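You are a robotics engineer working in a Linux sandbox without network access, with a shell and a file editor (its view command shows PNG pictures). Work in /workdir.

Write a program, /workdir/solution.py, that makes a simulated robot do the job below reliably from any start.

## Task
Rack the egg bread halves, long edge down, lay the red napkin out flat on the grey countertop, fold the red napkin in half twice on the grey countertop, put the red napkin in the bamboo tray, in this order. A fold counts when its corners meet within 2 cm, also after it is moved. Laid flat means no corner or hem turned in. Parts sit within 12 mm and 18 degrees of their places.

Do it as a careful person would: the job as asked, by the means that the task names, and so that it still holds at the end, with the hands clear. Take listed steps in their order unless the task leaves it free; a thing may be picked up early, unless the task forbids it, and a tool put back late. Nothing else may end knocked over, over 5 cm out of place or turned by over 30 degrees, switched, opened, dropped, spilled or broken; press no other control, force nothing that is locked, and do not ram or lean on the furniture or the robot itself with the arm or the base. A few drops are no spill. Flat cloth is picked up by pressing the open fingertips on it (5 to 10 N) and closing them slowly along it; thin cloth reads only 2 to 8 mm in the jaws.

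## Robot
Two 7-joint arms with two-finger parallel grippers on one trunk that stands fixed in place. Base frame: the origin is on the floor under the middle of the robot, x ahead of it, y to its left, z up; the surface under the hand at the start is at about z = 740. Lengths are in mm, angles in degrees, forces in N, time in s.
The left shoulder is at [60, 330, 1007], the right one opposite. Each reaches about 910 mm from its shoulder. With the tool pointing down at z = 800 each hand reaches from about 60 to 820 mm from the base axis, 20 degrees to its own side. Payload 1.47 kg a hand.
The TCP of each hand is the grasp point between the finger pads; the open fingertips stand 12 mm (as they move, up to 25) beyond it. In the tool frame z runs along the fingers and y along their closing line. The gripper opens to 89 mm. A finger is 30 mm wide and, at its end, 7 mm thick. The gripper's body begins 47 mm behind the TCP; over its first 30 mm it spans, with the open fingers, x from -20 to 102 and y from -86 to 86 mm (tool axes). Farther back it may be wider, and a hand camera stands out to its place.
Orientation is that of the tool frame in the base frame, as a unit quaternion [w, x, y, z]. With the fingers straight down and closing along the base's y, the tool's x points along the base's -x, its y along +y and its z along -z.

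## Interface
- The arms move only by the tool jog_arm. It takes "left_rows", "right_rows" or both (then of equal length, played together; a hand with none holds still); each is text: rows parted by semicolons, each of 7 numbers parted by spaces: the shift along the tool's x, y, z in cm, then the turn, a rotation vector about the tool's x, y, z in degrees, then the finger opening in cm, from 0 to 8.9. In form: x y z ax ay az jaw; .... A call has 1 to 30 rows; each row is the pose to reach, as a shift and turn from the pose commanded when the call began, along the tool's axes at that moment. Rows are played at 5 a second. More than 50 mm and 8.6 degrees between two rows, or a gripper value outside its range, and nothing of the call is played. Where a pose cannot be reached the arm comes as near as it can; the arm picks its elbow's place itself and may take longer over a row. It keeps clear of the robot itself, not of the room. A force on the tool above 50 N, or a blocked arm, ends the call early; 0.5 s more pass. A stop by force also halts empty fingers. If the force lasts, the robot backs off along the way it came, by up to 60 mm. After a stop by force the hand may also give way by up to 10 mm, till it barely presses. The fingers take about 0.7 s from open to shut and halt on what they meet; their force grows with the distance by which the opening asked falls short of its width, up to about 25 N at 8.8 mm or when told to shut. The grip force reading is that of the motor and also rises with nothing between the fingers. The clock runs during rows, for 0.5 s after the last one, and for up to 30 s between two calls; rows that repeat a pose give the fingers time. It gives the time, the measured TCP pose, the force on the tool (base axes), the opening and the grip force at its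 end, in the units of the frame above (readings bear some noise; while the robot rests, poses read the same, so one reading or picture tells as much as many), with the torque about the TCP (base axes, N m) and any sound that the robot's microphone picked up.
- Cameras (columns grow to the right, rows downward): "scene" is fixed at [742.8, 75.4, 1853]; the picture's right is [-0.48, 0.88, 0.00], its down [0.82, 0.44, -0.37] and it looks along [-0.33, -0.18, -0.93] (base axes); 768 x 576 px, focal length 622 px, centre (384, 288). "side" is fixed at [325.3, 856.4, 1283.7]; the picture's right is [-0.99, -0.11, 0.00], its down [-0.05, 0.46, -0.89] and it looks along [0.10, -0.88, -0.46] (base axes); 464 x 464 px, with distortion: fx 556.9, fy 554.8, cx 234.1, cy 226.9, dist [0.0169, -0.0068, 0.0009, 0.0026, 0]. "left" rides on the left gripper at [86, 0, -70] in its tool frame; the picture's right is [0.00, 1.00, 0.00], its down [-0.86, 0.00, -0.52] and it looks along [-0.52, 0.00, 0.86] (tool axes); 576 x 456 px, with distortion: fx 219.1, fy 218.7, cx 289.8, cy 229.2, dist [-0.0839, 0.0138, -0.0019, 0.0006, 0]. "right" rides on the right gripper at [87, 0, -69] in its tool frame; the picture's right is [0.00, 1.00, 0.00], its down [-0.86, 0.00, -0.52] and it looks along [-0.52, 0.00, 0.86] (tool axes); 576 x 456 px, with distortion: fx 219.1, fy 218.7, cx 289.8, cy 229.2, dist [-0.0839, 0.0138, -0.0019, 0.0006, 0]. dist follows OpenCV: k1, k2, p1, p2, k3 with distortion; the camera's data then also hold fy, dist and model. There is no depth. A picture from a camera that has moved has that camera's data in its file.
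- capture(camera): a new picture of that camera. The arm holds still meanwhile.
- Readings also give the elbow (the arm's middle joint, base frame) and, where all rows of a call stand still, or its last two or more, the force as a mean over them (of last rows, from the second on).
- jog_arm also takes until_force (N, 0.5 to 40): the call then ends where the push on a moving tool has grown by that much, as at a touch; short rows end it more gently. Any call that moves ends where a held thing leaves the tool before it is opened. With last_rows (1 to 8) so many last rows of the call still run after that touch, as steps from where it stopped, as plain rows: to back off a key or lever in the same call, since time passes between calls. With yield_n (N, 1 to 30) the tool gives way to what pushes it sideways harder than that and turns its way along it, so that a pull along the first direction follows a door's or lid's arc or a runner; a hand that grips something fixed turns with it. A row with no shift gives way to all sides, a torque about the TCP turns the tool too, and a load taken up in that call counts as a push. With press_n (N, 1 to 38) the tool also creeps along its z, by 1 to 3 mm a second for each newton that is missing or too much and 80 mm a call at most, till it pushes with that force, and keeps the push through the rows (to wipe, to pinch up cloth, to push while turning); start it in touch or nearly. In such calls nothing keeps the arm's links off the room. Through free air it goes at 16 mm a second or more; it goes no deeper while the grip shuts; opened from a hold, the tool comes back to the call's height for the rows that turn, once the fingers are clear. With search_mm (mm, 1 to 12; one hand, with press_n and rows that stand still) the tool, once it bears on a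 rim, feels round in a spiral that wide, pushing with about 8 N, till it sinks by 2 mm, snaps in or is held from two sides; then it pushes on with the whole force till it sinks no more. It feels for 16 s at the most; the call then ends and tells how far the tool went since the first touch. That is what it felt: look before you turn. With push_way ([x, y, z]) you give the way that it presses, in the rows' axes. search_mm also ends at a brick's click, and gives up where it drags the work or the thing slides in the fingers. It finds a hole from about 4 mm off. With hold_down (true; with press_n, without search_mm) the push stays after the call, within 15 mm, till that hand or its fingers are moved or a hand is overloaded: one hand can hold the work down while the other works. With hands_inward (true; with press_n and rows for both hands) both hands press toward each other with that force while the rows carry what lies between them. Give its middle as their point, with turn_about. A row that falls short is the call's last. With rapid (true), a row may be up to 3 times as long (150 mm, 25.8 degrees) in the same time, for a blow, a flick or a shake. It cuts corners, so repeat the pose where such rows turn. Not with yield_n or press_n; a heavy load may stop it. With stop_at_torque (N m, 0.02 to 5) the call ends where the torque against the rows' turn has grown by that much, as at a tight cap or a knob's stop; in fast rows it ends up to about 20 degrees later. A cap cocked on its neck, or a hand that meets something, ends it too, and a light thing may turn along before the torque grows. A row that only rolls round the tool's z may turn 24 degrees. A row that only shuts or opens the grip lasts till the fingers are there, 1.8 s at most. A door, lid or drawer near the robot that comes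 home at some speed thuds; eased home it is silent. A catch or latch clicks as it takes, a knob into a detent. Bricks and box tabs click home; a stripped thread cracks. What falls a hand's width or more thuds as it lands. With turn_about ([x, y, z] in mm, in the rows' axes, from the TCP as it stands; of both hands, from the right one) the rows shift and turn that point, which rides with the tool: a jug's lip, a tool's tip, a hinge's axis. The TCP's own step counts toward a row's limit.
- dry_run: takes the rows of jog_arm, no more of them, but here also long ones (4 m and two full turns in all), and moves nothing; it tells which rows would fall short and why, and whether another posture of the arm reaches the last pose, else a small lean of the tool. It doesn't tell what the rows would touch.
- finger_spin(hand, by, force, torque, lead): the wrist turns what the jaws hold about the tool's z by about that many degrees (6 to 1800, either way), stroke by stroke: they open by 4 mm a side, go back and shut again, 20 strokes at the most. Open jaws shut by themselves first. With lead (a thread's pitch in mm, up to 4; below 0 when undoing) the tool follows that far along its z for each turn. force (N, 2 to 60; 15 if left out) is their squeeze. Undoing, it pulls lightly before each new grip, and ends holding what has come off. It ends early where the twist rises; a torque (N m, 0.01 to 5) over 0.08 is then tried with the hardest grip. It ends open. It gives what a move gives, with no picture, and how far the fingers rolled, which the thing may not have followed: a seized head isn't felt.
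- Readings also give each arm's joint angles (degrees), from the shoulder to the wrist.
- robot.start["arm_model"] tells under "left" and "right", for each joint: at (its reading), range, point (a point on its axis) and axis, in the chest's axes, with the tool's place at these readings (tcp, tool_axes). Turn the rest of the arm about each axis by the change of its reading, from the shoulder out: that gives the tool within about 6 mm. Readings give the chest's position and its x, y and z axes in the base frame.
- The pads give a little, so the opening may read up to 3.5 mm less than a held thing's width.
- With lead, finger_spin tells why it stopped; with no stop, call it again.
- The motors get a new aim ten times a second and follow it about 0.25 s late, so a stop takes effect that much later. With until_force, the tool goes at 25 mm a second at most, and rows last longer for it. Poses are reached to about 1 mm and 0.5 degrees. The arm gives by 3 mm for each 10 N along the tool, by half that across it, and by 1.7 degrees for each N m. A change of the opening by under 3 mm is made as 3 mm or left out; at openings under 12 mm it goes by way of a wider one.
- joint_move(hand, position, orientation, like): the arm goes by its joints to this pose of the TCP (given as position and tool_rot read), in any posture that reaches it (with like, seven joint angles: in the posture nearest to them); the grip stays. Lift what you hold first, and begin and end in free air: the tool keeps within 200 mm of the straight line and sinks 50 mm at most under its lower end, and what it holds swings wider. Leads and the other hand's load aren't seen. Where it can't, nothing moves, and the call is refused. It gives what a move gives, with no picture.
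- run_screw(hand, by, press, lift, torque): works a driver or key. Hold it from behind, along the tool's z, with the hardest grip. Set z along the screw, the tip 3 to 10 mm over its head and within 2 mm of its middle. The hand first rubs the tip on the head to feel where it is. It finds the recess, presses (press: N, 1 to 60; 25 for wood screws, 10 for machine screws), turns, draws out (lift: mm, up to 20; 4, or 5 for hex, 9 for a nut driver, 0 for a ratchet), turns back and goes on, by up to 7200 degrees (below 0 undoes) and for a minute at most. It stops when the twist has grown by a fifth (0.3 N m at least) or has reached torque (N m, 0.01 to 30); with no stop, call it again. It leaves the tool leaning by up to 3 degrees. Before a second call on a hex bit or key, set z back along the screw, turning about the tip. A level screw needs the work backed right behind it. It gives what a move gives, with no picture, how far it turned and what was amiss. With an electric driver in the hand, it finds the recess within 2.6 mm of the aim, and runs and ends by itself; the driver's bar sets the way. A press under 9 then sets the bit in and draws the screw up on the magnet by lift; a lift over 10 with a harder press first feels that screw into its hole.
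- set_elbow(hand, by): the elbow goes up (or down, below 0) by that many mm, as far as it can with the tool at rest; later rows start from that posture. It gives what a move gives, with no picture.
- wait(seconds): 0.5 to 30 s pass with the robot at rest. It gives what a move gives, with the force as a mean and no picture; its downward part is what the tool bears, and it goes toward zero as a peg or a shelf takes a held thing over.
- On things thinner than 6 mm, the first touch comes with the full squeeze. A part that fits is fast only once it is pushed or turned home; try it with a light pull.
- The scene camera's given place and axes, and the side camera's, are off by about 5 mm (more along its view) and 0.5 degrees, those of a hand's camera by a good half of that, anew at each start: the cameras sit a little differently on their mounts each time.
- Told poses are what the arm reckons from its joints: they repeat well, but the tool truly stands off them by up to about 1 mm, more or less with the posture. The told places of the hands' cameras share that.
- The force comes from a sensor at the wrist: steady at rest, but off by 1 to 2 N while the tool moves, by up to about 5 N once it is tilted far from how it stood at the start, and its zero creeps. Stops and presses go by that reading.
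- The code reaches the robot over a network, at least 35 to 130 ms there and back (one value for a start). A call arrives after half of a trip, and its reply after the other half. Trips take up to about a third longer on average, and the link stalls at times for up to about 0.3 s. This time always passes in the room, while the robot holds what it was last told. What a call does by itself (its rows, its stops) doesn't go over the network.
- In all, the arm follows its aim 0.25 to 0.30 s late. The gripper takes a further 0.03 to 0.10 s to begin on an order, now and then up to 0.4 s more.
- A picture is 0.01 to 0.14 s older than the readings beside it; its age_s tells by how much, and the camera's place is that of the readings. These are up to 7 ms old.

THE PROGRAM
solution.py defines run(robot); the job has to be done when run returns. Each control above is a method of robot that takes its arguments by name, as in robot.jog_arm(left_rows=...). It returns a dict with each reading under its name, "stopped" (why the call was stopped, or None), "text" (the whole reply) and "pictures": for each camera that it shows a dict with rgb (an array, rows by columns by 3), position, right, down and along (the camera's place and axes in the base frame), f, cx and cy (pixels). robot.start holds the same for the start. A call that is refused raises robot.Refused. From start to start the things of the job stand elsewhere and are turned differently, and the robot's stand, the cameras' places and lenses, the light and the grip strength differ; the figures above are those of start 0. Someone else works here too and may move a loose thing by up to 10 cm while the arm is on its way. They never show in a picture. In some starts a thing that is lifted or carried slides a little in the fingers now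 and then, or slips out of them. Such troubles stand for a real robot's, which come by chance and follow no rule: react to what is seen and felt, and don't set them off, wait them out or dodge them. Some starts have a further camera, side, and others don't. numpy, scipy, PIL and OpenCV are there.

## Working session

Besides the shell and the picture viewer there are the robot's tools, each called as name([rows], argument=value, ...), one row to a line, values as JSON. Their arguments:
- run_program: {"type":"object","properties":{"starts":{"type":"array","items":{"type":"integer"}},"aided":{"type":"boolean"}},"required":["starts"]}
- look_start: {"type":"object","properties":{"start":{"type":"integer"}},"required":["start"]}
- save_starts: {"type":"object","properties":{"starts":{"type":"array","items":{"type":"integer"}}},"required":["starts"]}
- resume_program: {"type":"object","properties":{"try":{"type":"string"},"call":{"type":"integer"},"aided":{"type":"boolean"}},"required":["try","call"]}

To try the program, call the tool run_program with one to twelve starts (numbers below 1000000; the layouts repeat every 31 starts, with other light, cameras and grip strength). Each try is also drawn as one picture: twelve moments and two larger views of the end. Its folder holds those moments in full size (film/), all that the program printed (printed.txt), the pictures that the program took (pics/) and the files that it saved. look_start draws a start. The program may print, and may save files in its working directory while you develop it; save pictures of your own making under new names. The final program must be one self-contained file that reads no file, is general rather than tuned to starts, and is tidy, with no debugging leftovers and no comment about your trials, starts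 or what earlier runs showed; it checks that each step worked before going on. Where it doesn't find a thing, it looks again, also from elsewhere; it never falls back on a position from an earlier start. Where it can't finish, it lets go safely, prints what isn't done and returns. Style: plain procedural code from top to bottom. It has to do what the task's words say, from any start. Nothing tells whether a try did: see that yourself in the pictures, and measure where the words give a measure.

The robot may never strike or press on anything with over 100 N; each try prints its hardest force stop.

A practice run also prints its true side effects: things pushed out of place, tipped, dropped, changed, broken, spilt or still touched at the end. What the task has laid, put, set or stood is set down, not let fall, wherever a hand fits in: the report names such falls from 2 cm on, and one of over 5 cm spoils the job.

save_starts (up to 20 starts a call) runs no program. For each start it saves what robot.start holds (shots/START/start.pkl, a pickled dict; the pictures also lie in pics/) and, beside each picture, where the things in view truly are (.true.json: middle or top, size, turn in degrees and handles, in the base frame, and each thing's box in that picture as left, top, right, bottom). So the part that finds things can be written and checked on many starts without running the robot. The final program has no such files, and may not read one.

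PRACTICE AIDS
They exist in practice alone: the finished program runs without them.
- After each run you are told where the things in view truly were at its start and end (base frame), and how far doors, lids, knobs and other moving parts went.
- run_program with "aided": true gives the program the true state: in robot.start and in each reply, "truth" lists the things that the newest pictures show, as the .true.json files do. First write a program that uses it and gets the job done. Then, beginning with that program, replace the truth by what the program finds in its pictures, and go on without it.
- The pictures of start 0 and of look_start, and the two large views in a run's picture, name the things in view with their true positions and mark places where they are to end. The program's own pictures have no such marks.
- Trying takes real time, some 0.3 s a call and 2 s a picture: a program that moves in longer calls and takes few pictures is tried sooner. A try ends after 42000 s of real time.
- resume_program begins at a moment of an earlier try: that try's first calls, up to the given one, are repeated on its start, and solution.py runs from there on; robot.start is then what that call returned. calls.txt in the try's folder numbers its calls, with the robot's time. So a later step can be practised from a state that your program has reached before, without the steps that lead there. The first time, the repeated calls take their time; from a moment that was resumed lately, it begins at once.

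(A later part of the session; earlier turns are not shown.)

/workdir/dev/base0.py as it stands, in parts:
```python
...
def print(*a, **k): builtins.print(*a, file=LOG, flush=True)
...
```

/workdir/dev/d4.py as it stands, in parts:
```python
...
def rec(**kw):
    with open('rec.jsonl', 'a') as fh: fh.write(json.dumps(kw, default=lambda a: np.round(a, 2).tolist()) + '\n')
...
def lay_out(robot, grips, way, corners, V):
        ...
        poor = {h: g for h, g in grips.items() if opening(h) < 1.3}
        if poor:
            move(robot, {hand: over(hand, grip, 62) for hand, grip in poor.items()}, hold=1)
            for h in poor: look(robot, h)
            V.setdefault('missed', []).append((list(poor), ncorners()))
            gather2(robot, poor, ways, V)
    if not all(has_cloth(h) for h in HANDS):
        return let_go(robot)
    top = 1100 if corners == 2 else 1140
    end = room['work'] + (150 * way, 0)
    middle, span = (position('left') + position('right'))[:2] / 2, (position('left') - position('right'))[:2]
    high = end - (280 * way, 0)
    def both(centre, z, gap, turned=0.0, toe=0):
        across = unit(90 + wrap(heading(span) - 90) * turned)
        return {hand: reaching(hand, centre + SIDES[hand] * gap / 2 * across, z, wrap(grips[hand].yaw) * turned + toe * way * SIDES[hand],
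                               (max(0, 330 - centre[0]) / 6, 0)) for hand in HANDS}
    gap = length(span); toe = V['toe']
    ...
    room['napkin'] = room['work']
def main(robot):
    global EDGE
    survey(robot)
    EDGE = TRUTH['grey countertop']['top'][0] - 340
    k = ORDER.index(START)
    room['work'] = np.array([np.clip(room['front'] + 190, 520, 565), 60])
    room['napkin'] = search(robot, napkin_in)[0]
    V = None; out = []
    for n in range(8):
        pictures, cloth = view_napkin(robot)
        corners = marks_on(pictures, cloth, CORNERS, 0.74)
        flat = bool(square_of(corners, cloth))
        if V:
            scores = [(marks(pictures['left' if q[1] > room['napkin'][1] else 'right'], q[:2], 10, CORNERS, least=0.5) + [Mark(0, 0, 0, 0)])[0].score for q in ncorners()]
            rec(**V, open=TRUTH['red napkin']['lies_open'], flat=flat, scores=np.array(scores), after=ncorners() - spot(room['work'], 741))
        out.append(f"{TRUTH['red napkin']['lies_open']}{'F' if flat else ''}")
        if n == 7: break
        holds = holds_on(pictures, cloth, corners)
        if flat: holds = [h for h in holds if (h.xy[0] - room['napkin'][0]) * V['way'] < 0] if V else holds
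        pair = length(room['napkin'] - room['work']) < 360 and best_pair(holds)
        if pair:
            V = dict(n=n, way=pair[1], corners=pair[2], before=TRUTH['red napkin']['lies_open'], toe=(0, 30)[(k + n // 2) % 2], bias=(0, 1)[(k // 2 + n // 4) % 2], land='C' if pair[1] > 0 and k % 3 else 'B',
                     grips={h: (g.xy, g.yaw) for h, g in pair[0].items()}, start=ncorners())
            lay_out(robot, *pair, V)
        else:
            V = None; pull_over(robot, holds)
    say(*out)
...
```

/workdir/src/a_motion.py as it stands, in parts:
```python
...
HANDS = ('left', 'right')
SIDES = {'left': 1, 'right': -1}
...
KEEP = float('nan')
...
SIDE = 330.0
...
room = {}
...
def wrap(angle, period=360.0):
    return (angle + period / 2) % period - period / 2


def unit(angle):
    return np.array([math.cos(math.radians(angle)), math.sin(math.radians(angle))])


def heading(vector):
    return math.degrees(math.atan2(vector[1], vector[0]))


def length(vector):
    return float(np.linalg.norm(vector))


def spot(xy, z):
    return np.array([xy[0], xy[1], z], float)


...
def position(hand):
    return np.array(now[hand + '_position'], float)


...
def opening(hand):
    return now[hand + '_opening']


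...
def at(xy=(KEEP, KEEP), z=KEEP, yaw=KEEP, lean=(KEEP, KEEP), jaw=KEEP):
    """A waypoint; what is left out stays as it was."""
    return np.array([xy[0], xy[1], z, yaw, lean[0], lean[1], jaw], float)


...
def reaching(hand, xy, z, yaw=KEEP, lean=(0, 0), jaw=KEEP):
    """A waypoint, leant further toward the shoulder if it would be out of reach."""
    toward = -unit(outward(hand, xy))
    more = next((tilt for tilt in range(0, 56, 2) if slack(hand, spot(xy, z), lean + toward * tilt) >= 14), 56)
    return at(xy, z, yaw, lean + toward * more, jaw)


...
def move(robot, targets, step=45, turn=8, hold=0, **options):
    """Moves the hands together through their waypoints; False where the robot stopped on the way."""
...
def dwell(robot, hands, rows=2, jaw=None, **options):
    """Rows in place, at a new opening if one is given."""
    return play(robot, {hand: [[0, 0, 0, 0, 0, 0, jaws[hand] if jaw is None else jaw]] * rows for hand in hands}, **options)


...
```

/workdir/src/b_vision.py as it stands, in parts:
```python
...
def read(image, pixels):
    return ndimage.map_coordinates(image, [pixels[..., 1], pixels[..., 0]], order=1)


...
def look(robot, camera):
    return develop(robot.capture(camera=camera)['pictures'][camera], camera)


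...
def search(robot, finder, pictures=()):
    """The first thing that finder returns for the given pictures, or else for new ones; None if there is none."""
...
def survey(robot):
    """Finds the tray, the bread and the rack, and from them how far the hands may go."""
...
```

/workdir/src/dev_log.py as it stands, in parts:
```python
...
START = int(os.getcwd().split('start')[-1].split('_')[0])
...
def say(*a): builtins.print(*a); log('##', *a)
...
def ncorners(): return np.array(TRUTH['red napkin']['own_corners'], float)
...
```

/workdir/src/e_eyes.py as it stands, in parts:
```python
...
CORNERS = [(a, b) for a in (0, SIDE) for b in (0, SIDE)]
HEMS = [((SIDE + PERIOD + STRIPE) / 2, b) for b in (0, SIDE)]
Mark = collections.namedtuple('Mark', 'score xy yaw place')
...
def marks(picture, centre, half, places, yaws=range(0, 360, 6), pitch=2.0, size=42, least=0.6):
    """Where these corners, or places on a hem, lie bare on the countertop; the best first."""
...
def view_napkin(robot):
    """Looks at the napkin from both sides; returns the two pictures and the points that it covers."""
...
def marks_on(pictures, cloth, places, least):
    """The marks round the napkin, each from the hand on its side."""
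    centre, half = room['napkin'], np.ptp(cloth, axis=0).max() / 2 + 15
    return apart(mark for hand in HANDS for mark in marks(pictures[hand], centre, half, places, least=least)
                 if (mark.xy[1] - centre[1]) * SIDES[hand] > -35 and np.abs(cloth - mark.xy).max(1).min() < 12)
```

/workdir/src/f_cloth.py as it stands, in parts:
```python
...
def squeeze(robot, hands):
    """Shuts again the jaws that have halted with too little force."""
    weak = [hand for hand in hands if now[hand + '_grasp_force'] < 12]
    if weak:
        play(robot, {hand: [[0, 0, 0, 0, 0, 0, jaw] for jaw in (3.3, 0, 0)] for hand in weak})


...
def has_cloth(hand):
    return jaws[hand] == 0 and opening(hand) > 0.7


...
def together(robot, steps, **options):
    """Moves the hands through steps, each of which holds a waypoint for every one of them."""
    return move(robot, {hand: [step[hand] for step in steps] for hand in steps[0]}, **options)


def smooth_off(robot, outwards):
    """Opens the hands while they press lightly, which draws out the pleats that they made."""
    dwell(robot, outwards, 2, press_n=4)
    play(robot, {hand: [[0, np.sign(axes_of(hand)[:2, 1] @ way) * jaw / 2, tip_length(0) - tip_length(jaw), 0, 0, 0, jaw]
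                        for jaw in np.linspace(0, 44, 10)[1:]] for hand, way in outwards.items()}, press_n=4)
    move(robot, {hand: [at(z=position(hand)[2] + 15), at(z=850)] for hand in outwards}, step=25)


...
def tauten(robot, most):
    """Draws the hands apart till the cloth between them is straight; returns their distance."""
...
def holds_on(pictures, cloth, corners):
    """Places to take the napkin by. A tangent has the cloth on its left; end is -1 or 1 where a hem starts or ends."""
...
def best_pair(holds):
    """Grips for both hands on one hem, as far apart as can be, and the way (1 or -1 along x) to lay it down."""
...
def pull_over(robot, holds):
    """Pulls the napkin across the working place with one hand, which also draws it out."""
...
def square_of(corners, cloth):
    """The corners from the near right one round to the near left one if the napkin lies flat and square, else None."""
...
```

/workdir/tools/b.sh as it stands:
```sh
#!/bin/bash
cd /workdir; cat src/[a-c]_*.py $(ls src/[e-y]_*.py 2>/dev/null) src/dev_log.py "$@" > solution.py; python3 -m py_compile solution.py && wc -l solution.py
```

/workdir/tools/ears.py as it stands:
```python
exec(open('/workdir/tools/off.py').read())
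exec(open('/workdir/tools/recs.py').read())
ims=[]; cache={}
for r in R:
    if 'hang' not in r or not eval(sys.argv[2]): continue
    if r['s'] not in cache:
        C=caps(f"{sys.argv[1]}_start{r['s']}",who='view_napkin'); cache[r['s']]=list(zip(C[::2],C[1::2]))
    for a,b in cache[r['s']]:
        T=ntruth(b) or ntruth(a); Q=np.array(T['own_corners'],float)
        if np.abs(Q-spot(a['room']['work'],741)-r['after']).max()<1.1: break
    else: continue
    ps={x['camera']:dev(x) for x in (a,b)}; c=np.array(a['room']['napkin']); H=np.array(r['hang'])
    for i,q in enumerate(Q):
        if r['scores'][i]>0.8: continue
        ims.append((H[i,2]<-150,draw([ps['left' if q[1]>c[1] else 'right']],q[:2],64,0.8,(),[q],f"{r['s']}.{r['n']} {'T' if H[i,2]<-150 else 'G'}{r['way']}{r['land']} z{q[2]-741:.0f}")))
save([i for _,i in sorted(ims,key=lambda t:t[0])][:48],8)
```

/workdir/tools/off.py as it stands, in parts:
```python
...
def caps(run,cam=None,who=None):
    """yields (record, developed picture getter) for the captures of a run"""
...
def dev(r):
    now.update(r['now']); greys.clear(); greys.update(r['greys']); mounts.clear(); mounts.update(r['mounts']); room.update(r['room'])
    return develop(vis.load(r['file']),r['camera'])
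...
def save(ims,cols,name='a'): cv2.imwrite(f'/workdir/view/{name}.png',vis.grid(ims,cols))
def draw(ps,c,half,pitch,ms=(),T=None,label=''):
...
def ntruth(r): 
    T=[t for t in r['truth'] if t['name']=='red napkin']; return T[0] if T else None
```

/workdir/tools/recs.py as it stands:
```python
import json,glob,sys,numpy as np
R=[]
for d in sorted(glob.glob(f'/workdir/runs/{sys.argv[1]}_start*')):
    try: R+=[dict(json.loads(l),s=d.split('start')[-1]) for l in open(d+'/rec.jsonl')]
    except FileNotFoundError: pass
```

View /workdir/view/a.png

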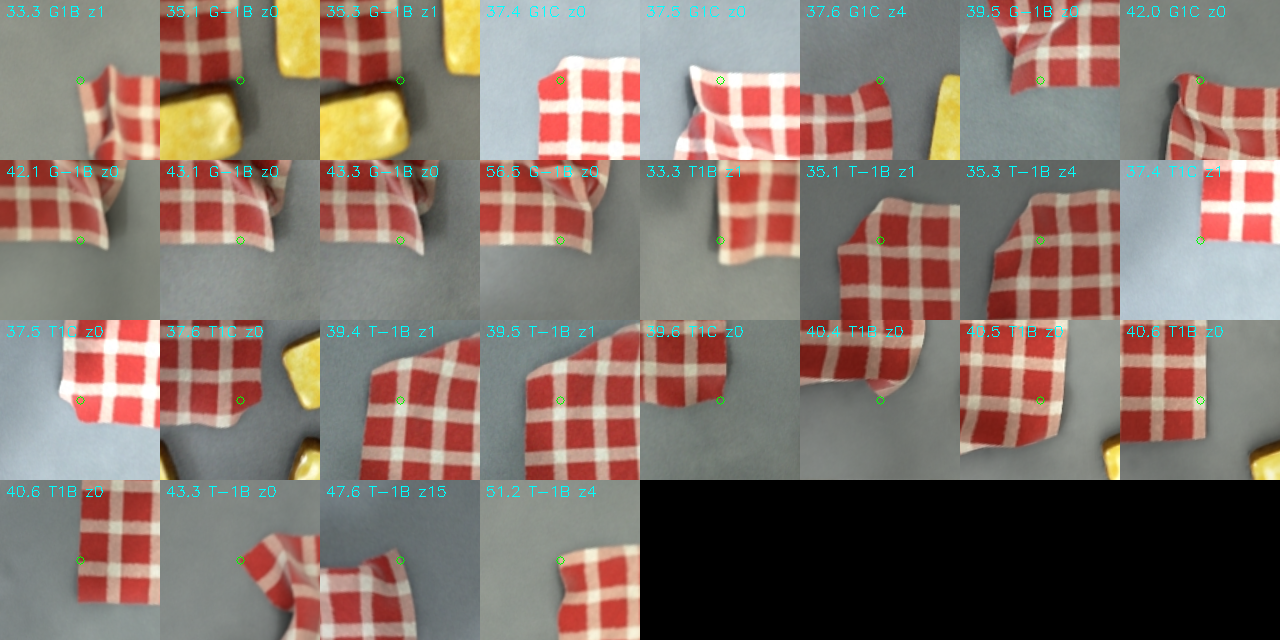

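```bash
cd /workdir; python3 - <<'E'
s=open('dev/d4.py').read()
a=s.index("    top = 1100 if corners"); b=s.index("def main")
s=s[:a]+'''    top = 1110 if corners == 2 else 1150
    end = room['work'] + (150 * way, 0)
    middle, span = (position('left') + position('right'))[:2] / 2, (position('left') - position('right'))[:2]
    high = end - (280 * way, 0)
    def both(centre, z, gap, lean, turned=0.0):
        across = unit(90 + wrap(heading(span) - 90) * turned)
        return {hand: reaching(hand, centre + SIDES[hand] * gap / 2 * across, z, wrap(grips[hand].yaw) * turned, (lean * way, 0)) for hand in HANDS}
    gap = length(span); L = V['lean']
    rise = [both(middle + (high - middle) * t * t, 770 + (top - 770) * t, gap, L * t, 1 - t) for t in (0.25, 0.5, 0.75, 1)]
    V['rise'] = together(robot, rise, step=35)
    if not V['rise']:
        together(robot, rise[-1:], step=35)
    squeeze(robot, [hand for hand in HANDS if has_cloth(hand)])
    if all(has_cloth(hand) for hand in HANDS):
        gap = tauten(robot, SIDE - 30)
    V['gap'] = (length(span), gap, opening('left'), opening('right'))
    back = end[0] - max(room['front'] - 115, 135) - 25 if way > 0 else 440
    V['there'] = together(robot, [both(end - (back * way, 0), top, gap, L)], step=30, hold=3)
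    look(robot, 'scene'); V['hang'] = ((ncorners() - (position('left') + position('right')) / 2) * [way, 1, 1])
    touch = 740 - np.sort(V['hang'][:, 2])[:2].mean() if corners == 2 else 1055
    V['touch'] = touch
    legs = ((back, touch - 60, L), (back - 140, touch - 70, L)) if way > 0 else ((back, touch + 22, L), (back - 190, touch - 35, L))
    path = [both(end - (back * way, 0), z, gap - inward, lean) for back, z, lean, inward in
            [(*leg, 0) for leg in legs] + [(110, 865, L / 2, 0), (25, 790, 0, 0), (12, 782, 0, V['inward'] / 5), (0, 768, 0, V['inward']), (0, 767, 0, 0)]]
    V['ok'] = together(robot, path, step=30)
    if not V['ok']:
        together(robot, path[-4:], step=30)
    smooth_off(robot, {hand: unit(90 * SIDES[hand]) for hand in HANDS})
    room['napkin'] = room['work']
def wheel(robot):
    centre = room['napkin']
    def both(turn, z, share):
        return {hand: at(centre + (room['work'] - centre) * share + 105 * unit(90 * SIDES[hand] + turn), z, 90 * SIDES[hand] + turn, (0, 0), 30) for hand in HANDS}
    a = together(robot, [both(-45, 830, 0), both(-45, 772, 0)], step=30)
    dwell(robot, HANDS, 3, press_n=3)
    b = together(robot, [both(turn, KEEP, (turn + 45) / 90) for turn in range(-35, 46, 10)], step=15, turn=5.5, press_n=3)
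    move(robot, {hand: at(z=850) for hand in HANDS}, step=25)
    room['napkin'] = room['work']
    return a, b
def main(robot):
    survey(robot)
    k = ORDER.index(START)
    room['work'] = np.array([np.clip(room['front'] + 190, 520, 565), 75])
    room['napkin'] = search(robot, napkin_in)[0]
    V = None; out = []; last = 0; n = 0; wheels = 0
    while True:
        pictures, cloth = view_napkin(robot)
        corners = marks_on(pictures, cloth, CORNERS, 0.74)
        flat = bool(square_of(corners, cloth))
        if V:
            scores = [(marks(pictures['left' if q[1] > room['napkin'][1] else 'right'], q[:2], 10, CORNERS, least=0.5) + [Mark(0, 0, 0, 0)])[0].score for q in ncorners()]
            rec(**V, open=TRUTH['red napkin']['lies_open'], flat=flat, scores=np.array(scores), after=ncorners() - spot(room['work'], 741))
        out.append(f"{TRUTH['red napkin']['lies_open']}{'F' if flat else ''}")
        if n == 7 or wheels > 4: break
        holds = holds_on(pictures, cloth, corners)
        if flat: holds = [h for h in holds if (h.xy[0] - room['napkin'][0]) * last < 0] or holds
        pair = length(room['napkin'] - room['work']) < 360 and best_pair(holds)
        V = None
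        if pair and 4 * len(cloth) > 0.7 * SIDE ** 2 and (pair[1] == last == -1 or (flat and k % 3 == 0 and not wheels)):
            wheels += 1; out.append('W' + str(wheel(robot) == (True, True))[0]); continue
        n += 1
        if pair:
            V = dict(n=n, way=pair[1], corners=pair[2], before=TRUTH['red napkin']['lies_open'], lean=(25, 48)[(k + n // 2) % 2], bias=1, inward=(30, 0, 30)[(k // 2 + n // 2) % 3], land='',
                     grips={h: (g.xy, g.yaw) for h, g in pair[0].items()}, start=ncorners())
            last = pair[1]; out.append('+-'[last < 0] + str(pair[2]))
            lay_out(robot, *pair, V)
        else:
            pull_over(robot, holds)
    say(*out)
ORDER = [32, 39, 42, 51, 46, 48, 33, 35, 37, 40, 43, 58]
'''
open('dev/d5.py','w').write(s)
E
tools/b.sh dev/d5.py
```

```text
1523 solution.py
```

run_program(starts=[32,39,42,51,46,48,33,35,37,40,43,58], aided=true)

```text
start 32: the program ran to its end; ended at 378 s after 174 calls; force stops 0; side effects: none; picture: runs/032_start32/film.png
truly, at the start (base frame, mm): toast rack middle [621.0, -436.0, 761.0], turned 73.0 degrees; egg bread half middle [324.0, -228.0, 748.0], turned 98.0 degrees; egg bread half middle [421.0, -214.0, 748.0], turned -92.0 degrees; egg bread half middle [563.0, -163.0, 748.0], turned -90.0 degrees; egg bread half middle [652.0, -291.0, 748.0], turned -59.0 degrees; red napkin middle [562.0, 29.0, 755.0], its own corners [[536.0, -14.0, 741.0], [471.0, -16.0, 756.0], [493.0, 132.0, 741.0], [649.0, 20.0, 741.0]], 32% lying open; grey countertop top [598.0, 203.0, 740.0], turned 90.0 degrees; napkin tray top [400.0, -410.0, 745.0], turned -90.0 degrees; bamboo tray middle [400.0, -410.0, 755.0], turned -90.0 degrees
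truly, at the end (base frame, mm): toast rack middle [621.0, -436.0, 761.0], turned 73.0 degrees; egg bread half middle [324.0, -228.0, 748.0], turned 98.0 degrees; egg bread half middle [421.0, -214.0, 748.0], turned -92.0 degrees; egg bread half middle [563.0, -163.0, 748.0], turned -90.0 degrees; egg bread half middle [652.0, -291.0, 748.0], turned -59.0 degrees; red napkin middle [517.0, 72.0, 741.0], its own corners [[682.0, 244.0, 741.0], [689.0, -91.0, 741.0], [353.0, -102.0, 741.0], [347.0, 234.0, 741.0]], 100% lying open; grey countertop top [598.0, 203.0, 740.0], turned 90.0 degrees; napkin tray top [400.0, -410.0, 745.0], turned -90.0 degrees
0.32 +1 0.9 -2 0.91 +1 0.95 -2 0.99 WT 0.98 WT 0.98 +2 1.0F -2 0.99F +2 1.0F

start 39: the program ran to its end; ended at 327 s after 156 calls; force stops 0; side effects: none; picture: runs/032_start39/film.png
truly, at the start (base frame, mm): toast rack middle [611.0, -381.0, 761.0], turned -178.0 degrees; egg bread half middle [331.0, -206.0, 748.0], turned 166.0 degrees; egg bread half middle [459.0, -200.0, 748.0], turned -136.0 degrees; egg bread half middle [738.0, -155.0, 748.0], turned 156.0 degrees; egg bread half middle [580.0, -207.0, 748.0], turned 5.0 degrees; red napkin middle [557.0, 8.0, 757.0], its own corners [[520.0, -34.0, 740.0], [456.0, 16.0, 741.0], [509.0, 130.0, 741.0], [670.0, -21.0, 741.0]], 30% lying open; grey countertop top [598.0, 203.0, 740.0], turned 90.0 degrees; napkin tray top [397.0, -398.0, 745.0], turned -94.0 degrees; bamboo tray middle [397.0, -398.0, 755.0], turned -94.0 degrees
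truly, at the end (base frame, mm): toast rack middle [611.0, -381.0, 761.0], turned -178.0 degrees; egg bread half middle [331.0, -206.0, 748.0], turned 166.0 degrees; egg bread half middle [459.0, -200.0, 748.0], turned -136.0 degrees; egg bread half middle [738.0, -155.0, 748.0], turned 156.0 degrees; egg bread half middle [580.0, -207.0, 748.0], turned 5.0 degrees; red napkin middle [518.0, 74.0, 741.0], its own corners [[682.0, -97.0, 742.0], [347.0, -89.0, 743.0], [353.0, 247.0, 741.0], [689.0, 238.0, 741.0]], 100% lying open; grey countertop top [598.0, 203.0, 740.0], turned 90.0 degrees; napkin tray top [397.0, -398.0, 745.0], turned -94.0 degrees; bamboo tray middle [397.0, -398.0, 755.0], turned -94.0 degrees
0.3 +1 0.61 -2 1.0F +2 0.95 -2 1.0F +2 1.0F -2 1.0F +2 1.0F

start 42: the program ran to its end; ended at 320 s after 158 calls; force stops 0; side effects: none; picture: runs/032_start42/film.png
truly, at the start (base frame, mm): toast rack middle [762.0, -439.0, 761.0], turned -61.0 degrees; egg bread half middle [372.0, -214.0, 748.0], turned 120.0 degrees; egg bread half middle [464.0, -220.0, 748.0], turned -91.0 degrees; egg bread half middle [567.0, -245.0, 748.0], turned 159.0 degrees; egg bread half middle [775.0, -256.0, 748.0], turned -46.0 degrees; red napkin middle [613.0, -35.0, 757.0], its own corners [[579.0, -70.0, 741.0], [512.0, -23.0, 756.0], [633.0, 72.0, 742.0], [723.0, -107.0, 743.0]], 34% lying open; grey countertop top [648.0, 153.0, 740.0], turned 90.0 degrees; napkin tray top [460.0, -450.0, 745.0], turned -93.0 degrees; bamboo tray middle [460.0, -450.0, 755.0], turned -93.0 degrees
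truly, at the end (base frame, mm): toast rack middle [762.0, -439.0, 761.0], turned -61.0 degrees; egg bread half middle [372.0, -214.0, 748.0], turned 120.0 degrees; egg bread half middle [464.0, -220.0, 748.0], turned -91.0 degrees; egg bread half middle [567.0, -245.0, 748.0], turned 159.0 degrees; egg bread half middle [775.0, -256.0, 748.0], turned -46.0 degrees; red napkin middle [530.0, 68.0, 741.0], its own corners [[372.0, -109.0, 741.0], [355.0, 226.0, 741.0], [692.0, 242.0, 741.0], [702.0, -90.0, 743.0]], 99% lying open; grey countertop top [648.0, 153.0, 740.0], turned 90.0 degrees; napkin tray top [460.0, -450.0, 745.0], turned -93.0 degrees
0.34 +2 0.82 -2 0.94 +2 1.0F -2 0.99F +2 0.98F -2 1.0F +2 0.99F

start 51: the program ran to its end; ended at 396 s after 191 calls; force stops 0; side effects: none; picture: runs/032_start51/film.png
truly, at the start (base frame, mm): toast rack middle [785.0, -358.0, 761.0], turned 85.0 degrees; egg bread half middle [404.0, -177.0, 748.0], turned 154.0 degrees; egg bread half middle [662.0, -407.0, 748.0], turned -94.0 degrees; egg bread half middle [720.0, -227.0, 748.0], turned -69.0 degrees; egg bread half middle [583.0, -195.0, 748.0], turned 95.0 degrees; red napkin middle [584.0, 16.0, 758.0], its own corners [[530.0, -11.0, 741.0], [502.0, 70.0, 743.0], [597.0, 100.0, 757.0], [670.0, -79.0, 741.0]], 24% lying open; grey countertop top [698.0, 203.0, 740.0], turned 90.0 degrees; napkin tray top [500.0, -410.0, 745.0], turned -90.0 degrees; bamboo tray middle [500.0, -410.0, 755.0], turned -90.0 degrees
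truly, at the end (base frame, mm): toast rack middle [785.0, -358.0, 761.0], turned 85.0 degrees; egg bread half middle [404.0, -177.0, 748.0], turned 154.0 degrees; egg bread half middle [662.0, -407.0, 748.0], turned -94.0 degrees; egg bread half middle [720.0, -227.0, 748.0], turned -69.0 degrees; egg bread half middle [583.0, -195.0, 748.0], turned 95.0 degrees; red napkin middle [563.0, 74.0, 741.0], its own corners [[727.0, 234.0, 747.0], [729.0, -92.0, 742.0], [394.0, -94.0, 741.0], [399.0, 243.0, 741.0]], 100% lying open; grey countertop top [698.0, 203.0, 740.0], turned 90.0 degrees; napkin tray top [500.0, -410.0, 745.0], turned -90.0 degrees; bamboo tray middle [500.0, -410.0, 755.0], turned -90.0 degrees
0.24 +1 0.69 -1 0.81 WT 0.84 WT 0.85 WT 0.84 +2 1.0F -2 0.99F +2 1.0F -2 0.99F +2 1.0

start 46: the program ran to its end; ended at 331 s after 157 calls; force stops 0; side effects: none; picture: runs/032_start46/film.png
truly, at the start (base frame, mm): toast rack middle [563.0, -347.0, 761.0], turned 134.0 degrees; egg bread half middle [286.0, -10.0, 748.0], turned -124.0 degrees; egg bread half middle [347.0, -178.0, 748.0], turned -108.0 degrees; egg bread half middle [449.0, -172.0, 748.0], turned -98.0 degrees; egg bread half middle [575.0, -142.0, 748.0], turned 153.0 degrees; red napkin middle [455.0, 64.0, 756.0], its own corners [[423.0, 23.0, 740.0], [369.0, 86.0, 741.0], [438.0, 157.0, 741.0], [567.0, -30.0, 743.0]], 35% lying open; grey countertop top [548.0, 253.0, 740.0], turned 90.0 degrees; napkin tray top [350.0, -360.0, 745.0], turned -90.0 degrees; bamboo tray middle [350.0, -360.0, 755.0], turned -90.0 degrees
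truly, at the end (base frame, mm): toast rack middle [563.0, -347.0, 761.0], turned 134.0 degrees; egg bread half middle [286.0, -10.0, 748.0], turned -124.0 degrees; egg bread half middle [347.0, -178.0, 748.0], turned -108.0 degrees; egg bread half middle [449.0, -172.0, 748.0], turned -98.0 degrees; egg bread half middle [575.0, -142.0, 748.0], turned 153.0 degrees; red napkin middle [525.0, 73.0, 741.0], its own corners [[692.0, -96.0, 744.0], [360.0, -95.0, 741.0], [358.0, 243.0, 741.0], [692.0, 238.0, 743.0]], 100% lying open; grey countertop top [548.0, 253.0, 740.0], turned 90.0 degrees; napkin tray top [350.0, -360.0, 745.0], turned -90.0 degrees; bamboo tray middle [350.0, -360.0, 755.0], turned -90.0 degrees
0.35 +1 0.55 +2 0.96 -2 0.98F +2 0.99F -2 0.98F +2 1.0F -2 1.0F

start 48: the program ran to its end; ended at 364 s after 174 calls; force stops 0; side effects: none; picture: runs/032_start48/film.png
truly, at the start (base frame, mm): toast rack middle [612.0, -385.0, 761.0], turned 117.0 degrees; egg bread half middle [322.0, -188.0, 748.0], turned -136.0 degrees; egg bread half middle [431.0, -190.0, 748.0], turned -88.0 degrees; egg bread half middle [504.0, -210.0, 748.0], turned 96.0 degrees; egg bread half middle [714.0, -204.0, 748.0], turned -161.0 degrees; red napkin middle [514.0, 26.0, 758.0], its own corners [[456.0, 29.0, 741.0], [420.0, 88.0, 741.0], [543.0, 111.0, 741.0], [569.0, -114.0, 744.0]], 31% lying open; grey countertop top [598.0, 203.0, 740.0], turned 90.0 degrees; napkin tray top [400.0, -410.0, 745.0], turned -90.0 degrees; bamboo tray middle [400.0, -410.0, 755.0], turned -90.0 degrees
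truly, at the end (base frame, mm): toast rack middle [612.0, -385.0, 761.0], turned 117.0 degrees; egg bread half middle [322.0, -188.0, 748.0], turned -136.0 degrees; egg bread half middle [431.0, -190.0, 748.0], turned -88.0 degrees; egg bread half middle [504.0, -210.0, 748.0], turned 96.0 degrees; egg bread half middle [714.0, -204.0, 748.0], turned -161.0 degrees; red napkin middle [520.0, 80.0, 741.0], its own corners [[683.0, -95.0, 741.0], [348.0, -79.0, 742.0], [361.0, 256.0, 744.0], [692.0, 238.0, 742.0]], 100% lying open; grey countertop top [598.0, 203.0, 740.0], turned 90.0 degrees; napkin tray top [400.0, -410.0, 745.0], turned -90.0 degrees
0.31 +1 0.61 -2 0.96 WT 0.96 WT 0.93 +2 0.98F -2 1.0F +2 0.99F -2 1.0F +2 1.0F

start 33: the program ran to its end; ended at 366 s after 177 calls; force stops 0; side effects: none; picture: runs/032_start33/film.png
truly, at the start (base frame, mm): toast rack middle [723.0, -414.0, 761.0], turned 27.0 degrees; egg bread half middle [360.0, -208.0, 748.0], turned 59.0 degrees; egg bread half middle [456.0, -247.0, 748.0], turned 84.0 degrees; egg bread half middle [708.0, -230.0, 748.0], turned -76.0 degrees; egg bread half middle [554.0, -209.0, 748.0], turned 19.0 degrees; red napkin middle [571.0, -47.0, 754.0], its own corners [[523.0, -76.0, 740.0], [475.0, -7.0, 741.0], [631.0, 27.0, 747.0], [643.0, -168.0, 741.0]], 36% lying open; grey countertop top [648.0, 153.0, 740.0], turned 90.0 degrees; napkin tray top [496.0, -435.0, 745.0], turned -86.0 degrees; bamboo tray middle [496.0, -435.0, 755.0], turned -86.0 degrees
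truly, at the end (base frame, mm): toast rack middle [723.0, -414.0, 761.0], turned 27.0 degrees; egg bread half middle [360.0, -208.0, 748.0], turned 59.0 degrees; egg bread half middle [456.0, -247.0, 748.0], turned 84.0 degrees; egg bread half middle [708.0, -230.0, 748.0], turned -76.0 degrees; egg bread half middle [554.0, -209.0, 748.0], turned 19.0 degrees; red napkin middle [568.0, 72.0, 741.0], its own corners [[736.0, -84.0, 742.0], [408.0, -97.0, 742.0], [400.0, 239.0, 741.0], [735.0, 237.0, 744.0]], 99% lying open; grey countertop top [648.0, 153.0, 740.0], turned 90.0 degrees; napkin tray top [496.0, -435.0, 745.0], turned -86.0 degrees
0.36 +1 0.79 -2 0.93 +2 0.97 -2 0.97 WT 0.98 WT 1.0F +2 0.98F -2 0.98F +2 0.99

start 35: the program ran to its end; ended at 331 s after 156 calls; force stops 0; side effects: none; picture: runs/032_start35/film.png
truly, at the start (base frame, mm): toast rack middle [690.0, -426.0, 761.0], turned -7.0 degrees; egg bread half middle [413.0, -158.0, 748.0], turned 2.0 degrees; egg bread half middle [326.0, -59.0, 748.0], turned 105.0 degrees; egg bread half middle [700.0, -228.0, 748.0], turned 6.0 degrees; egg bread half middle [559.0, -234.0, 748.0], turned 115.0 degrees; red napkin middle [524.0, 42.0, 755.0], its own corners [[500.0, -5.0, 741.0], [424.0, 37.0, 741.0], [461.0, 136.0, 741.0], [643.0, 17.0, 741.0]], 33% lying open; grey countertop top [598.0, 203.0, 740.0], turned 90.0 degrees; napkin tray top [438.0, -413.0, 745.0], turned -89.0 degrees; bamboo tray middle [438.0, -413.0, 755.0], turned -89.0 degrees
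truly, at the end (base frame, mm): toast rack middle [690.0, -426.0, 761.0], turned -7.0 degrees; egg bread half middle [413.0, -158.0, 748.0], turned 2.0 degrees; egg bread half middle [324.0, -60.0, 748.0], turned 101.0 degrees; egg bread half middle [700.0, -228.0, 748.0], turned 6.0 degrees; egg bread half middle [559.0, -234.0, 748.0], turned 115.0 degrees; red napkin middle [516.0, 79.0, 741.0], its own corners [[682.0, -93.0, 742.0], [353.0, -84.0, 751.0], [352.0, 251.0, 741.0], [682.0, 242.0, 741.0]], 100% lying open; grey countertop top [598.0, 203.0, 740.0], turned 90.0 degrees; napkin tray top [438.0, -413.0, 745.0], turned -89.0 degrees
0.33 +1 0.83 -2 0.94 +2 0.99 -2 0.99 +1 0.99 +2 1.0 +2 1.0

start 37: the program ran to its end; ended at 318 s after 154 calls; force stops 0; side effects: none; picture: runs/032_start37/film.png
truly, at the start (base frame, mm): toast rack middle [694.0, -312.0, 761.0], turned 120.0 degrees; egg bread half middle [295.0, -9.0, 748.0], turned 20.0 degrees; egg bread half middle [312.0, -163.0, 748.0], turned -110.0 degrees; egg bread half middle [406.0, -141.0, 748.0], turned 106.0 degrees; egg bread half middle [604.0, -139.0, 748.0], turned -81.0 degrees; red napkin middle [477.0, 77.0, 753.0], its own corners [[436.0, 42.0, 741.0], [382.0, 112.0, 741.0], [465.0, 225.0, 741.0], [607.0, -10.0, 741.0]], 38% lying open; grey countertop top [548.0, 253.0, 740.0], turned 90.0 degrees; napkin tray top [329.0, -362.0, 745.0], turned -88.0 degrees; bamboo tray middle [329.0, -362.0, 755.0], turned -88.0 degrees
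truly, at the end (base frame, mm): toast rack middle [694.0, -312.0, 761.0], turned 120.0 degrees; egg bread half middle [295.0, -9.0, 748.0], turned 20.0 degrees; egg bread half middle [312.0, -163.0, 748.0], turned -110.0 degrees; egg bread half middle [406.0, -142.0, 748.0], turned 106.0 degrees; egg bread half middle [604.0, -139.0, 748.0], turned -81.0 degrees; red napkin middle [524.0, 79.0, 741.0], its own corners [[361.0, -94.0, 741.0], [354.0, 240.0, 741.0], [687.0, 253.0, 741.0], [695.0, -83.0, 741.0]], 100% lying open; grey countertop top [548.0, 253.0, 740.0], turned 90.0 degrees; napkin tray top [329.0, -362.0, 745.0], turned -88.0 degrees; bamboo tray middle [329.0, -362.0, 755.0], turned -88.0 degrees
0.38 +2 0.98 +2 0.99F -2 0.99F +2 1.0 +2 0.99 +2 0.99F -2 1.0

start 40: the program ran to its end; ended at 350 s after 164 calls; force stops 0; side effects: none; picture: runs/032_start40/film.png
truly, at the start (base frame, mm): toast rack middle [775.0, -483.0, 761.0], turned 168.0 degrees; egg bread half middle [372.0, -147.0, 748.0], turned -69.0 degrees; egg bread half middle [723.0, -257.0, 748.0], turned -92.0 degrees; egg bread half middle [598.0, -224.0, 748.0], turned -71.0 degrees; egg bread half middle [480.0, -208.0, 748.0], turned 71.0 degrees; red napkin middle [540.0, -10.0, 756.0], its own corners [[509.0, -53.0, 741.0], [445.0, -16.0, 751.0], [481.0, 116.0, 741.0], [653.0, -61.0, 745.0]], 34% lying open; grey countertop top [648.0, 153.0, 740.0], turned 90.0 degrees; napkin tray top [433.0, -420.0, 745.0], turned -88.0 degrees; bamboo tray middle [433.0, -420.0, 755.0], turned -88.0 degrees
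truly, at the end (base frame, mm): toast rack middle [775.0, -483.0, 761.0], turned 168.0 degrees; egg bread half middle [372.0, -153.0, 748.0], turned -69.0 degrees; egg bread half middle [723.0, -257.0, 748.0], turned -92.0 degrees; egg bread half middle [598.0, -224.0, 748.0], turned -71.0 degrees; egg bread half middle [480.0, -208.0, 748.0], turned 71.0 degrees; red napkin middle [523.0, 73.0, 741.0], its own corners [[685.0, -96.0, 741.0], [354.0, -94.0, 742.0], [357.0, 244.0, 741.0], [691.0, 240.0, 742.0]], 98% lying open; grey countertop top [648.0, 153.0, 740.0], turned 90.0 degrees; napkin tray top [433.0, -420.0, 745.0], turned -88.0 degrees
0.34 +2 0.98 +2 0.99 +2 0.98 +2 0.98 +2 0.98 +2 0.98F WT 0.99F -2 0.98F

start 43: the program ran to its end; ended at 331 s after 160 calls; force stops 0; side effects: none; picture: runs/032_start43/film.png
truly, at the start (base frame, mm): toast rack middle [734.0, -372.0, 761.0], turned 111.0 degrees; egg bread half middle [384.0, -220.0, 748.0], turned 177.0 degrees; egg bread half middle [747.0, -176.0, 748.0], turned 30.0 degrees; egg bread half middle [497.0, -233.0, 748.0], turned -91.0 degrees; egg bread half middle [607.0, -203.0, 748.0], turned 80.0 degrees; red napkin middle [485.0, 8.0, 756.0], its own corners [[452.0, -25.0, 740.0], [394.0, 37.0, 749.0], [514.0, 175.0, 741.0], [586.0, -76.0, 745.0]], 35% lying open; grey countertop top [598.0, 203.0, 740.0], turned 90.0 degrees; napkin tray top [400.0, -410.0, 745.0], turned -90.0 degrees; bamboo tray middle [400.0, -410.0, 755.0], turned -90.0 degrees
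truly, at the end (base frame, mm): toast rack middle [734.0, -372.0, 761.0], turned 111.0 degrees; egg bread half middle [384.0, -220.0, 748.0], turned 177.0 degrees; egg bread half middle [747.0, -176.0, 748.0], turned 30.0 degrees; egg bread half middle [497.0, -233.0, 748.0], turned -91.0 degrees; egg bread half middle [607.0, -203.0, 748.0], turned 80.0 degrees; red napkin middle [514.0, 74.0, 741.0], its own corners [[347.0, -96.0, 741.0], [347.0, 239.0, 743.0], [682.0, 242.0, 741.0], [682.0, -92.0, 743.0]], 99% lying open; grey countertop top [598.0, 203.0, 740.0], turned 90.0 degrees; napkin tray top [400.0, -410.0, 745.0], turned -90.0 degrees
0.35 +2 0.98F -2 0.98F +2 1.0F -2 0.98F +2 1.0F -2 0.99F +2 0.99F

start 58: the program ran to its end; ended at 329 s after 154 calls; force stops 0; side effects: none; picture: runs/032_start58/film.png
truly, at the start (base frame, mm): toast rack middle [844.0, -497.0, 761.0], turned 134.0 degrees; egg bread half middle [445.0, -182.0, 748.0], turned 87.0 degrees; egg bread half middle [498.0, -299.0, 748.0], turned -81.0 degrees; egg bread half middle [596.0, -243.0, 748.0], turned 173.0 degrees; egg bread half middle [756.0, -283.0, 748.0], turned -44.0 degrees; red napkin middle [619.0, -68.0, 755.0], its own corners [[583.0, -95.0, 741.0], [569.0, -81.0, 758.0], [579.0, 61.0, 741.0], [735.0, -115.0, 741.0]], 31% lying open; grey countertop top [698.0, 103.0, 740.0], turned 90.0 degrees; napkin tray top [516.0, -515.0, 745.0], turned -89.0 degrees; bamboo tray middle [516.0, -515.0, 755.0], turned -89.0 degrees
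truly, at the end (base frame, mm): toast rack middle [844.0, -497.0, 761.0], turned 134.0 degrees; egg bread half middle [445.0, -182.0, 748.0], turned 87.0 degrees; egg bread half middle [498.0, -299.0, 748.0], turned -81.0 degrees; egg bread half middle [596.0, -243.0, 748.0], turned 173.0 degrees; egg bread half middle [756.0, -283.0, 748.0], turned -44.0 degrees; red napkin middle [564.0, 74.0, 741.0], its own corners [[396.0, -95.0, 741.0], [397.0, 240.0, 741.0], [732.0, 242.0, 741.0], [731.0, -92.0, 741.0]], 100% lying open; grey countertop top [698.0, 103.0, 740.0], turned 90.0 degrees; napkin tray top [516.0, -515.0, 745.0], turned -89.0 degrees
0.31 +2 0.97F -2 0.98F +2 1.0F -2 1.0F +2 0.99F -2 1.0F +2 1.0F
```

```bash
cd /workdir; cat > /tmp/t.py <<'E'
exec(open('/workdir/tools/recs.py').read())
import collections
G=collections.defaultdict(list)
print('miss',[(r['s'],r['n']) for r in R if 'missed' in r],'fail',[(r['s'],r['n'],r.get('rise'),r.get('there'),r.get('ok')) for r in R if not (r.get('rise') and r.get('there') and r.get('ok'))])
for r in R:
    if r['corners']<2 or 'hang' not in r: continue
    H=np.array(r['hang']); o=np.argsort(H[:,2]); S=np.array(r['scores']); A=np.array(r['after'])
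    G[r['lean'],r['inward']].append((*S[o[:2]],*S[o[2:]],r['open'],r['touch'],H[o[:2],0].mean(),*A[o[2:],2]))
for k,v in sorted(G.items()):
    v=np.array(v); print(k,len(v),'tail<.8',(v[:,:2]<.8).sum(),'grip<.8',(v[:,2:4]<.8).sum(),'means',v[:,:2].mean().round(3),v[:,2:4].mean().round(3),'open',v[:,4].mean().round(3),'touch',np.percentile(v[:,5],[10,50,90]).round(),'x',v[:,6].mean().round(),'gz',v[:,7:].mean().round(1))
print([(r['s'],r['n'],r['lean'],np.round(np.sort(np.array(r['hang'])[:,2])[:2]).tolist()) for r in R if r['corners']<2 and 'hang' in r])
E
python3 /tmp/t.py 032; python3 tools/ears.py 032 "r['corners']==2"
```

```text
miss [('51', 2)] fail []
(25, 0) 14 tail<.8 3 grip<.8 5 means 0.855 0.773 open 0.97 touch [1016. 1028. 1030.] x -18.0 gz 0.7
(25, 30) 24 tail<.8 9 grip<.8 0 means 0.843 0.877 open 0.99 touch [1016. 1027. 1031.] x -22.0 gz 0.5
(48, 0) 12 tail<.8 3 grip<.8 4 means 0.846 0.816 open 0.979 touch [1005. 1012. 1017.] x -26.0 gz 0.5
(48, 30) 24 tail<.8 3 grip<.8 4 means 0.852 0.847 open 0.987 touch [1006. 1013. 1016.] x -25.0 gz 0.6
[('32', 1, 25, [-295.0, -252.0]), ('32', 3, 48, [-276.0, -272.0]), ('33', 1, 25, [-313.0, -284.0]), ('35', 1, 48, [-277.0, -241.0]), ('35', 5, 48, [-274.0, -273.0]), ('39', 1, 48, [-246.0, -199.0]), ('46', 1, 25, [-306.0, -292.0]), ('48', 1, 48, [-240.0, -140.0]), ('51', 1, 48, [-318.0, -145.0]), ('51', 2, 25, [-276.0, -239.0])]
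```

View /workdir/view/a.png

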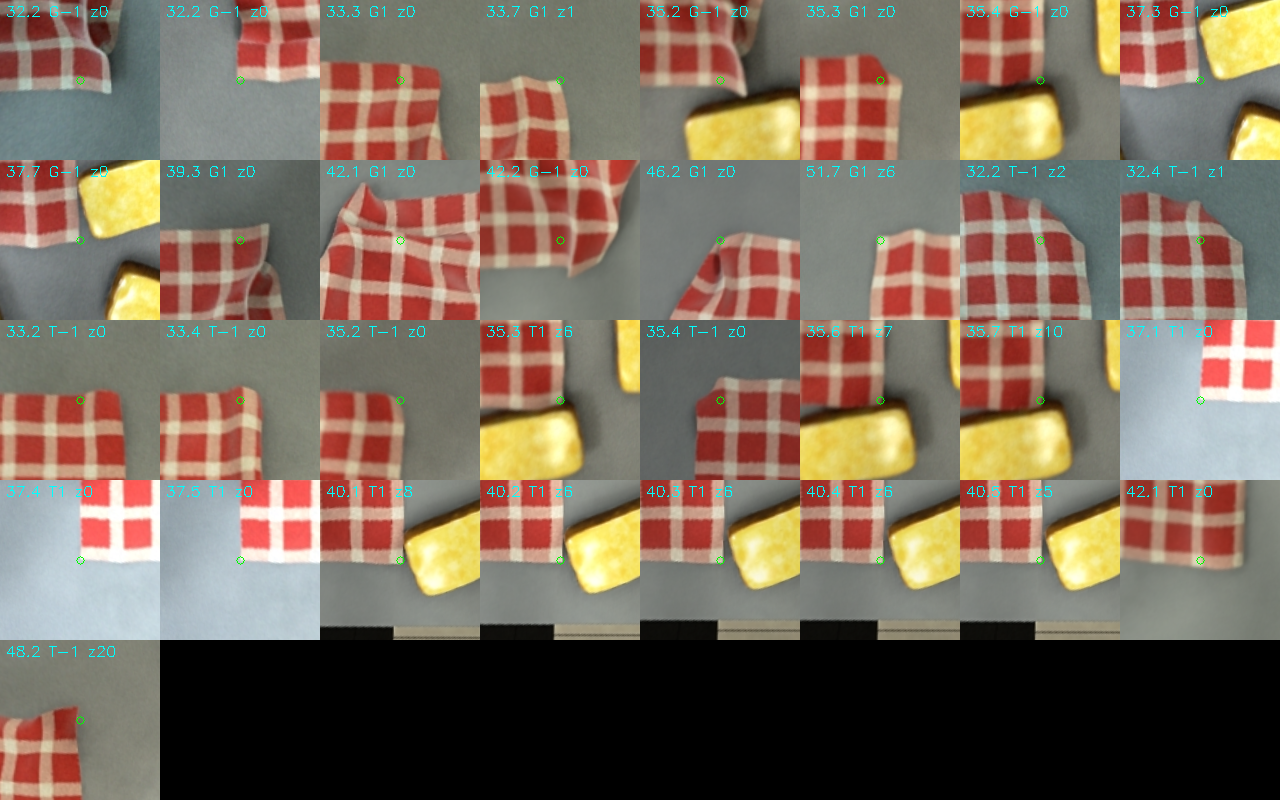

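```bash
cd /workdir; cat > /tmp/t.py <<'E'
exec(open('/workdir/tools/recs.py').read())
for r in R:
    S=np.array(r['scores'])
    if r['open']>=0.96 and S.min()<=0.82:
        A=np.array(r['after'])[:,:2]; d=[round(np.linalg.norm(A[i]-A[(i+1)%4])) for i in range(4)]
        print(f"{r['s']}.{r['n']}",r['open'],int(S.min()*100),min(d),end=' | ')
print()
E
python3 /tmp/t.py 032; python3 /tmp/t.py 031; tail -12 runs/029_start56/log.txt | cut -c1-170
cat > /tmp/v.py <<'E'
exec(open('/workdir/tools/off.py').read())
ims=[]
for s in (56,38,45):
    r=caps(f'029_start{s}',who='aim_at')[2]; p=dev(r); T=ntruth(r); Q=np.array(T['own_corners'],float)
    c=np.array(r['now']['left_position'][:2]); ms=marks(p,c,30,HEMS,np.arange(-96,-83,2),pitch=1.0,size=38,least=0.4)
    ims.append(draw([p],c,60,0.3,ms,None,str(s))); print(c,[(round(m.score,2),m.xy.round().tolist(),m.place) for m in ms],Q[:,:2].tolist())
save(ims,3)
E
python3 /tmp/v.py
```

```text
32.4 0.99 52 300 | 33.3 0.97 55 269 | 33.4 0.97 61 294 | 33.7 0.99 78 321 | 35.3 0.99 0 310 | 35.4 0.99 0 314 | 35.5 0.99 64 318 | 35.6 1.0 68 331 | 35.7 1.0 70 329 | 37.1 0.98 76 332 | 37.2 0.99 82 332 | 37.3 0.99 80 333 | 37.4 1.0 74 333 | 37.5 0.99 79 334 | 37.7 1.0 79 333 | 39.4 1.0 82 330 | 40.1 0.98 79 327 | 40.2 0.99 78 329 | 40.3 0.98 75 331 | 40.4 0.98 76 332 | 40.5 0.98 77 331 | 40.6 0.98 81 333 | 46.2 0.96 59 292 | 48.2 0.96 75 319 | 48.3 0.98 82 323 | 51.7 1.0 78 326 | 
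35.1 0.96 0 303 | 37.1 0.97 75 327 | 37.2 0.98 79 329 | 37.3 0.96 77 318 | 37.4 0.99 0 317 | 37.6 0.96 0 314 | 39.3 0.97 51 271 | 39.6 0.98 75 327 | 40.1 0.97 73 325 | 40.3 0.98 69 318 | 40.5 0.96 59 269 | 42.4 0.97 66 314 | 42.5 0.98 62 309 | 43.5 0.99 79 323 | 43.6 0.98 66 326 | 44.1 0.99 82 329 | 44.5 0.97 54 292 | 47.1 0.96 75 323 | 47.2 0.98 68 317 | 47.3 0.98 79 322 | 51.2 0.96 79 309 | 51.3 0.98 82 324 | 56.3 0.97 64 324 | 56.4 0.98 82 330 | 
119 1605s t=244.1 view_napkin joi hand=right |r [474,-24,935] y-90 l-0,0 F[-0.2,0.6,0.6] j88.0/0.1 q7=127
120 1608s t=245.5 view_napkin jog  |l [376,212,871] y90 l-10,0 F[0.0,0.0,0.1] j88.0/0.0 q7=75
121 1616s t=248.8 view_napkin joi hand=left |l [473,145,935] y90 l-0,-0 F[-0.2,-0.1,0.1] j88.0/0.1 q7=115
122 1617s t=None view_napkin cap camera=left nap [[557,-110,742],[553,-107,741],[557,224,741],[558,224,742]] 0.51
123 1618s t=None view_napkin cap camera=right nap [[557,-110,742],[553,-107,741],[557,224,741],[558,224,742]] 0.51
## half 338 172 [0.9, 0.87] true [1, 5]
124 1627s t=252.0 fold_again joi hand=right |r [580,58,900] y-0 l8,0 F[-0.4,0.3,0.6] j88.0/0.0 q7=36
125 1643s t=258.0 fold_again joi hand=left |l [395,57,880] y-180 l-0,0 F[-0.2,0.0,0.8] j88.0/0.0 q7=-141
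126 1647s t=259.2 aim_at jog  |l [402,58,825] y180 l0,-0 F[-0.1,0.0,0.4] j49.6/0.1 q7=-144
127 1648s t=None aim_at cap camera=left nap [[557,-110,742],[553,-107,741],[557,224,741],[558,224,742]] 0.51
##   aim left []
## no fold 2
[402.4  57.7] [(0.87, [396.0, 48.0], (186.5, 330.0)), (0.78, [395.0, 80.0], (186.5, 330.0)), (0.56, [428.0, 48.0], (186.5, 330.0)), (0.44, [388.0, 29.0], (186.5, 0))] [[557.0, -110.0], [553.0, -107.0], [557.0, 224.0], [558.0, 224.0]]
[415.   62.4] [(0.9, [402.0, 83.0], (186.5, 0)), (0.89, [402.0, 51.0], (186.5, 0)), (0.6, [401.0, 33.0], (186.5, 0)), (0.5, [445.0, 52.0], (186.5, 0))] [[568.0, -106.0], [569.0, 227.0], [571.0, 230.0], [570.0, -105.0]]
[428.9  59.5] [(0.89, [409.0, 48.0], (186.5, 0)), (0.89, [409.0, 82.0], (186.5, 0)), (0.64, [454.0, 50.0], (186.5, 330.0)), (0.53, [453.0, 74.0], (186.5, 330.0))] [[576.0, -111.0], [576.0, 225.0], [576.0, 225.0], [575.0, -110.0]]
```

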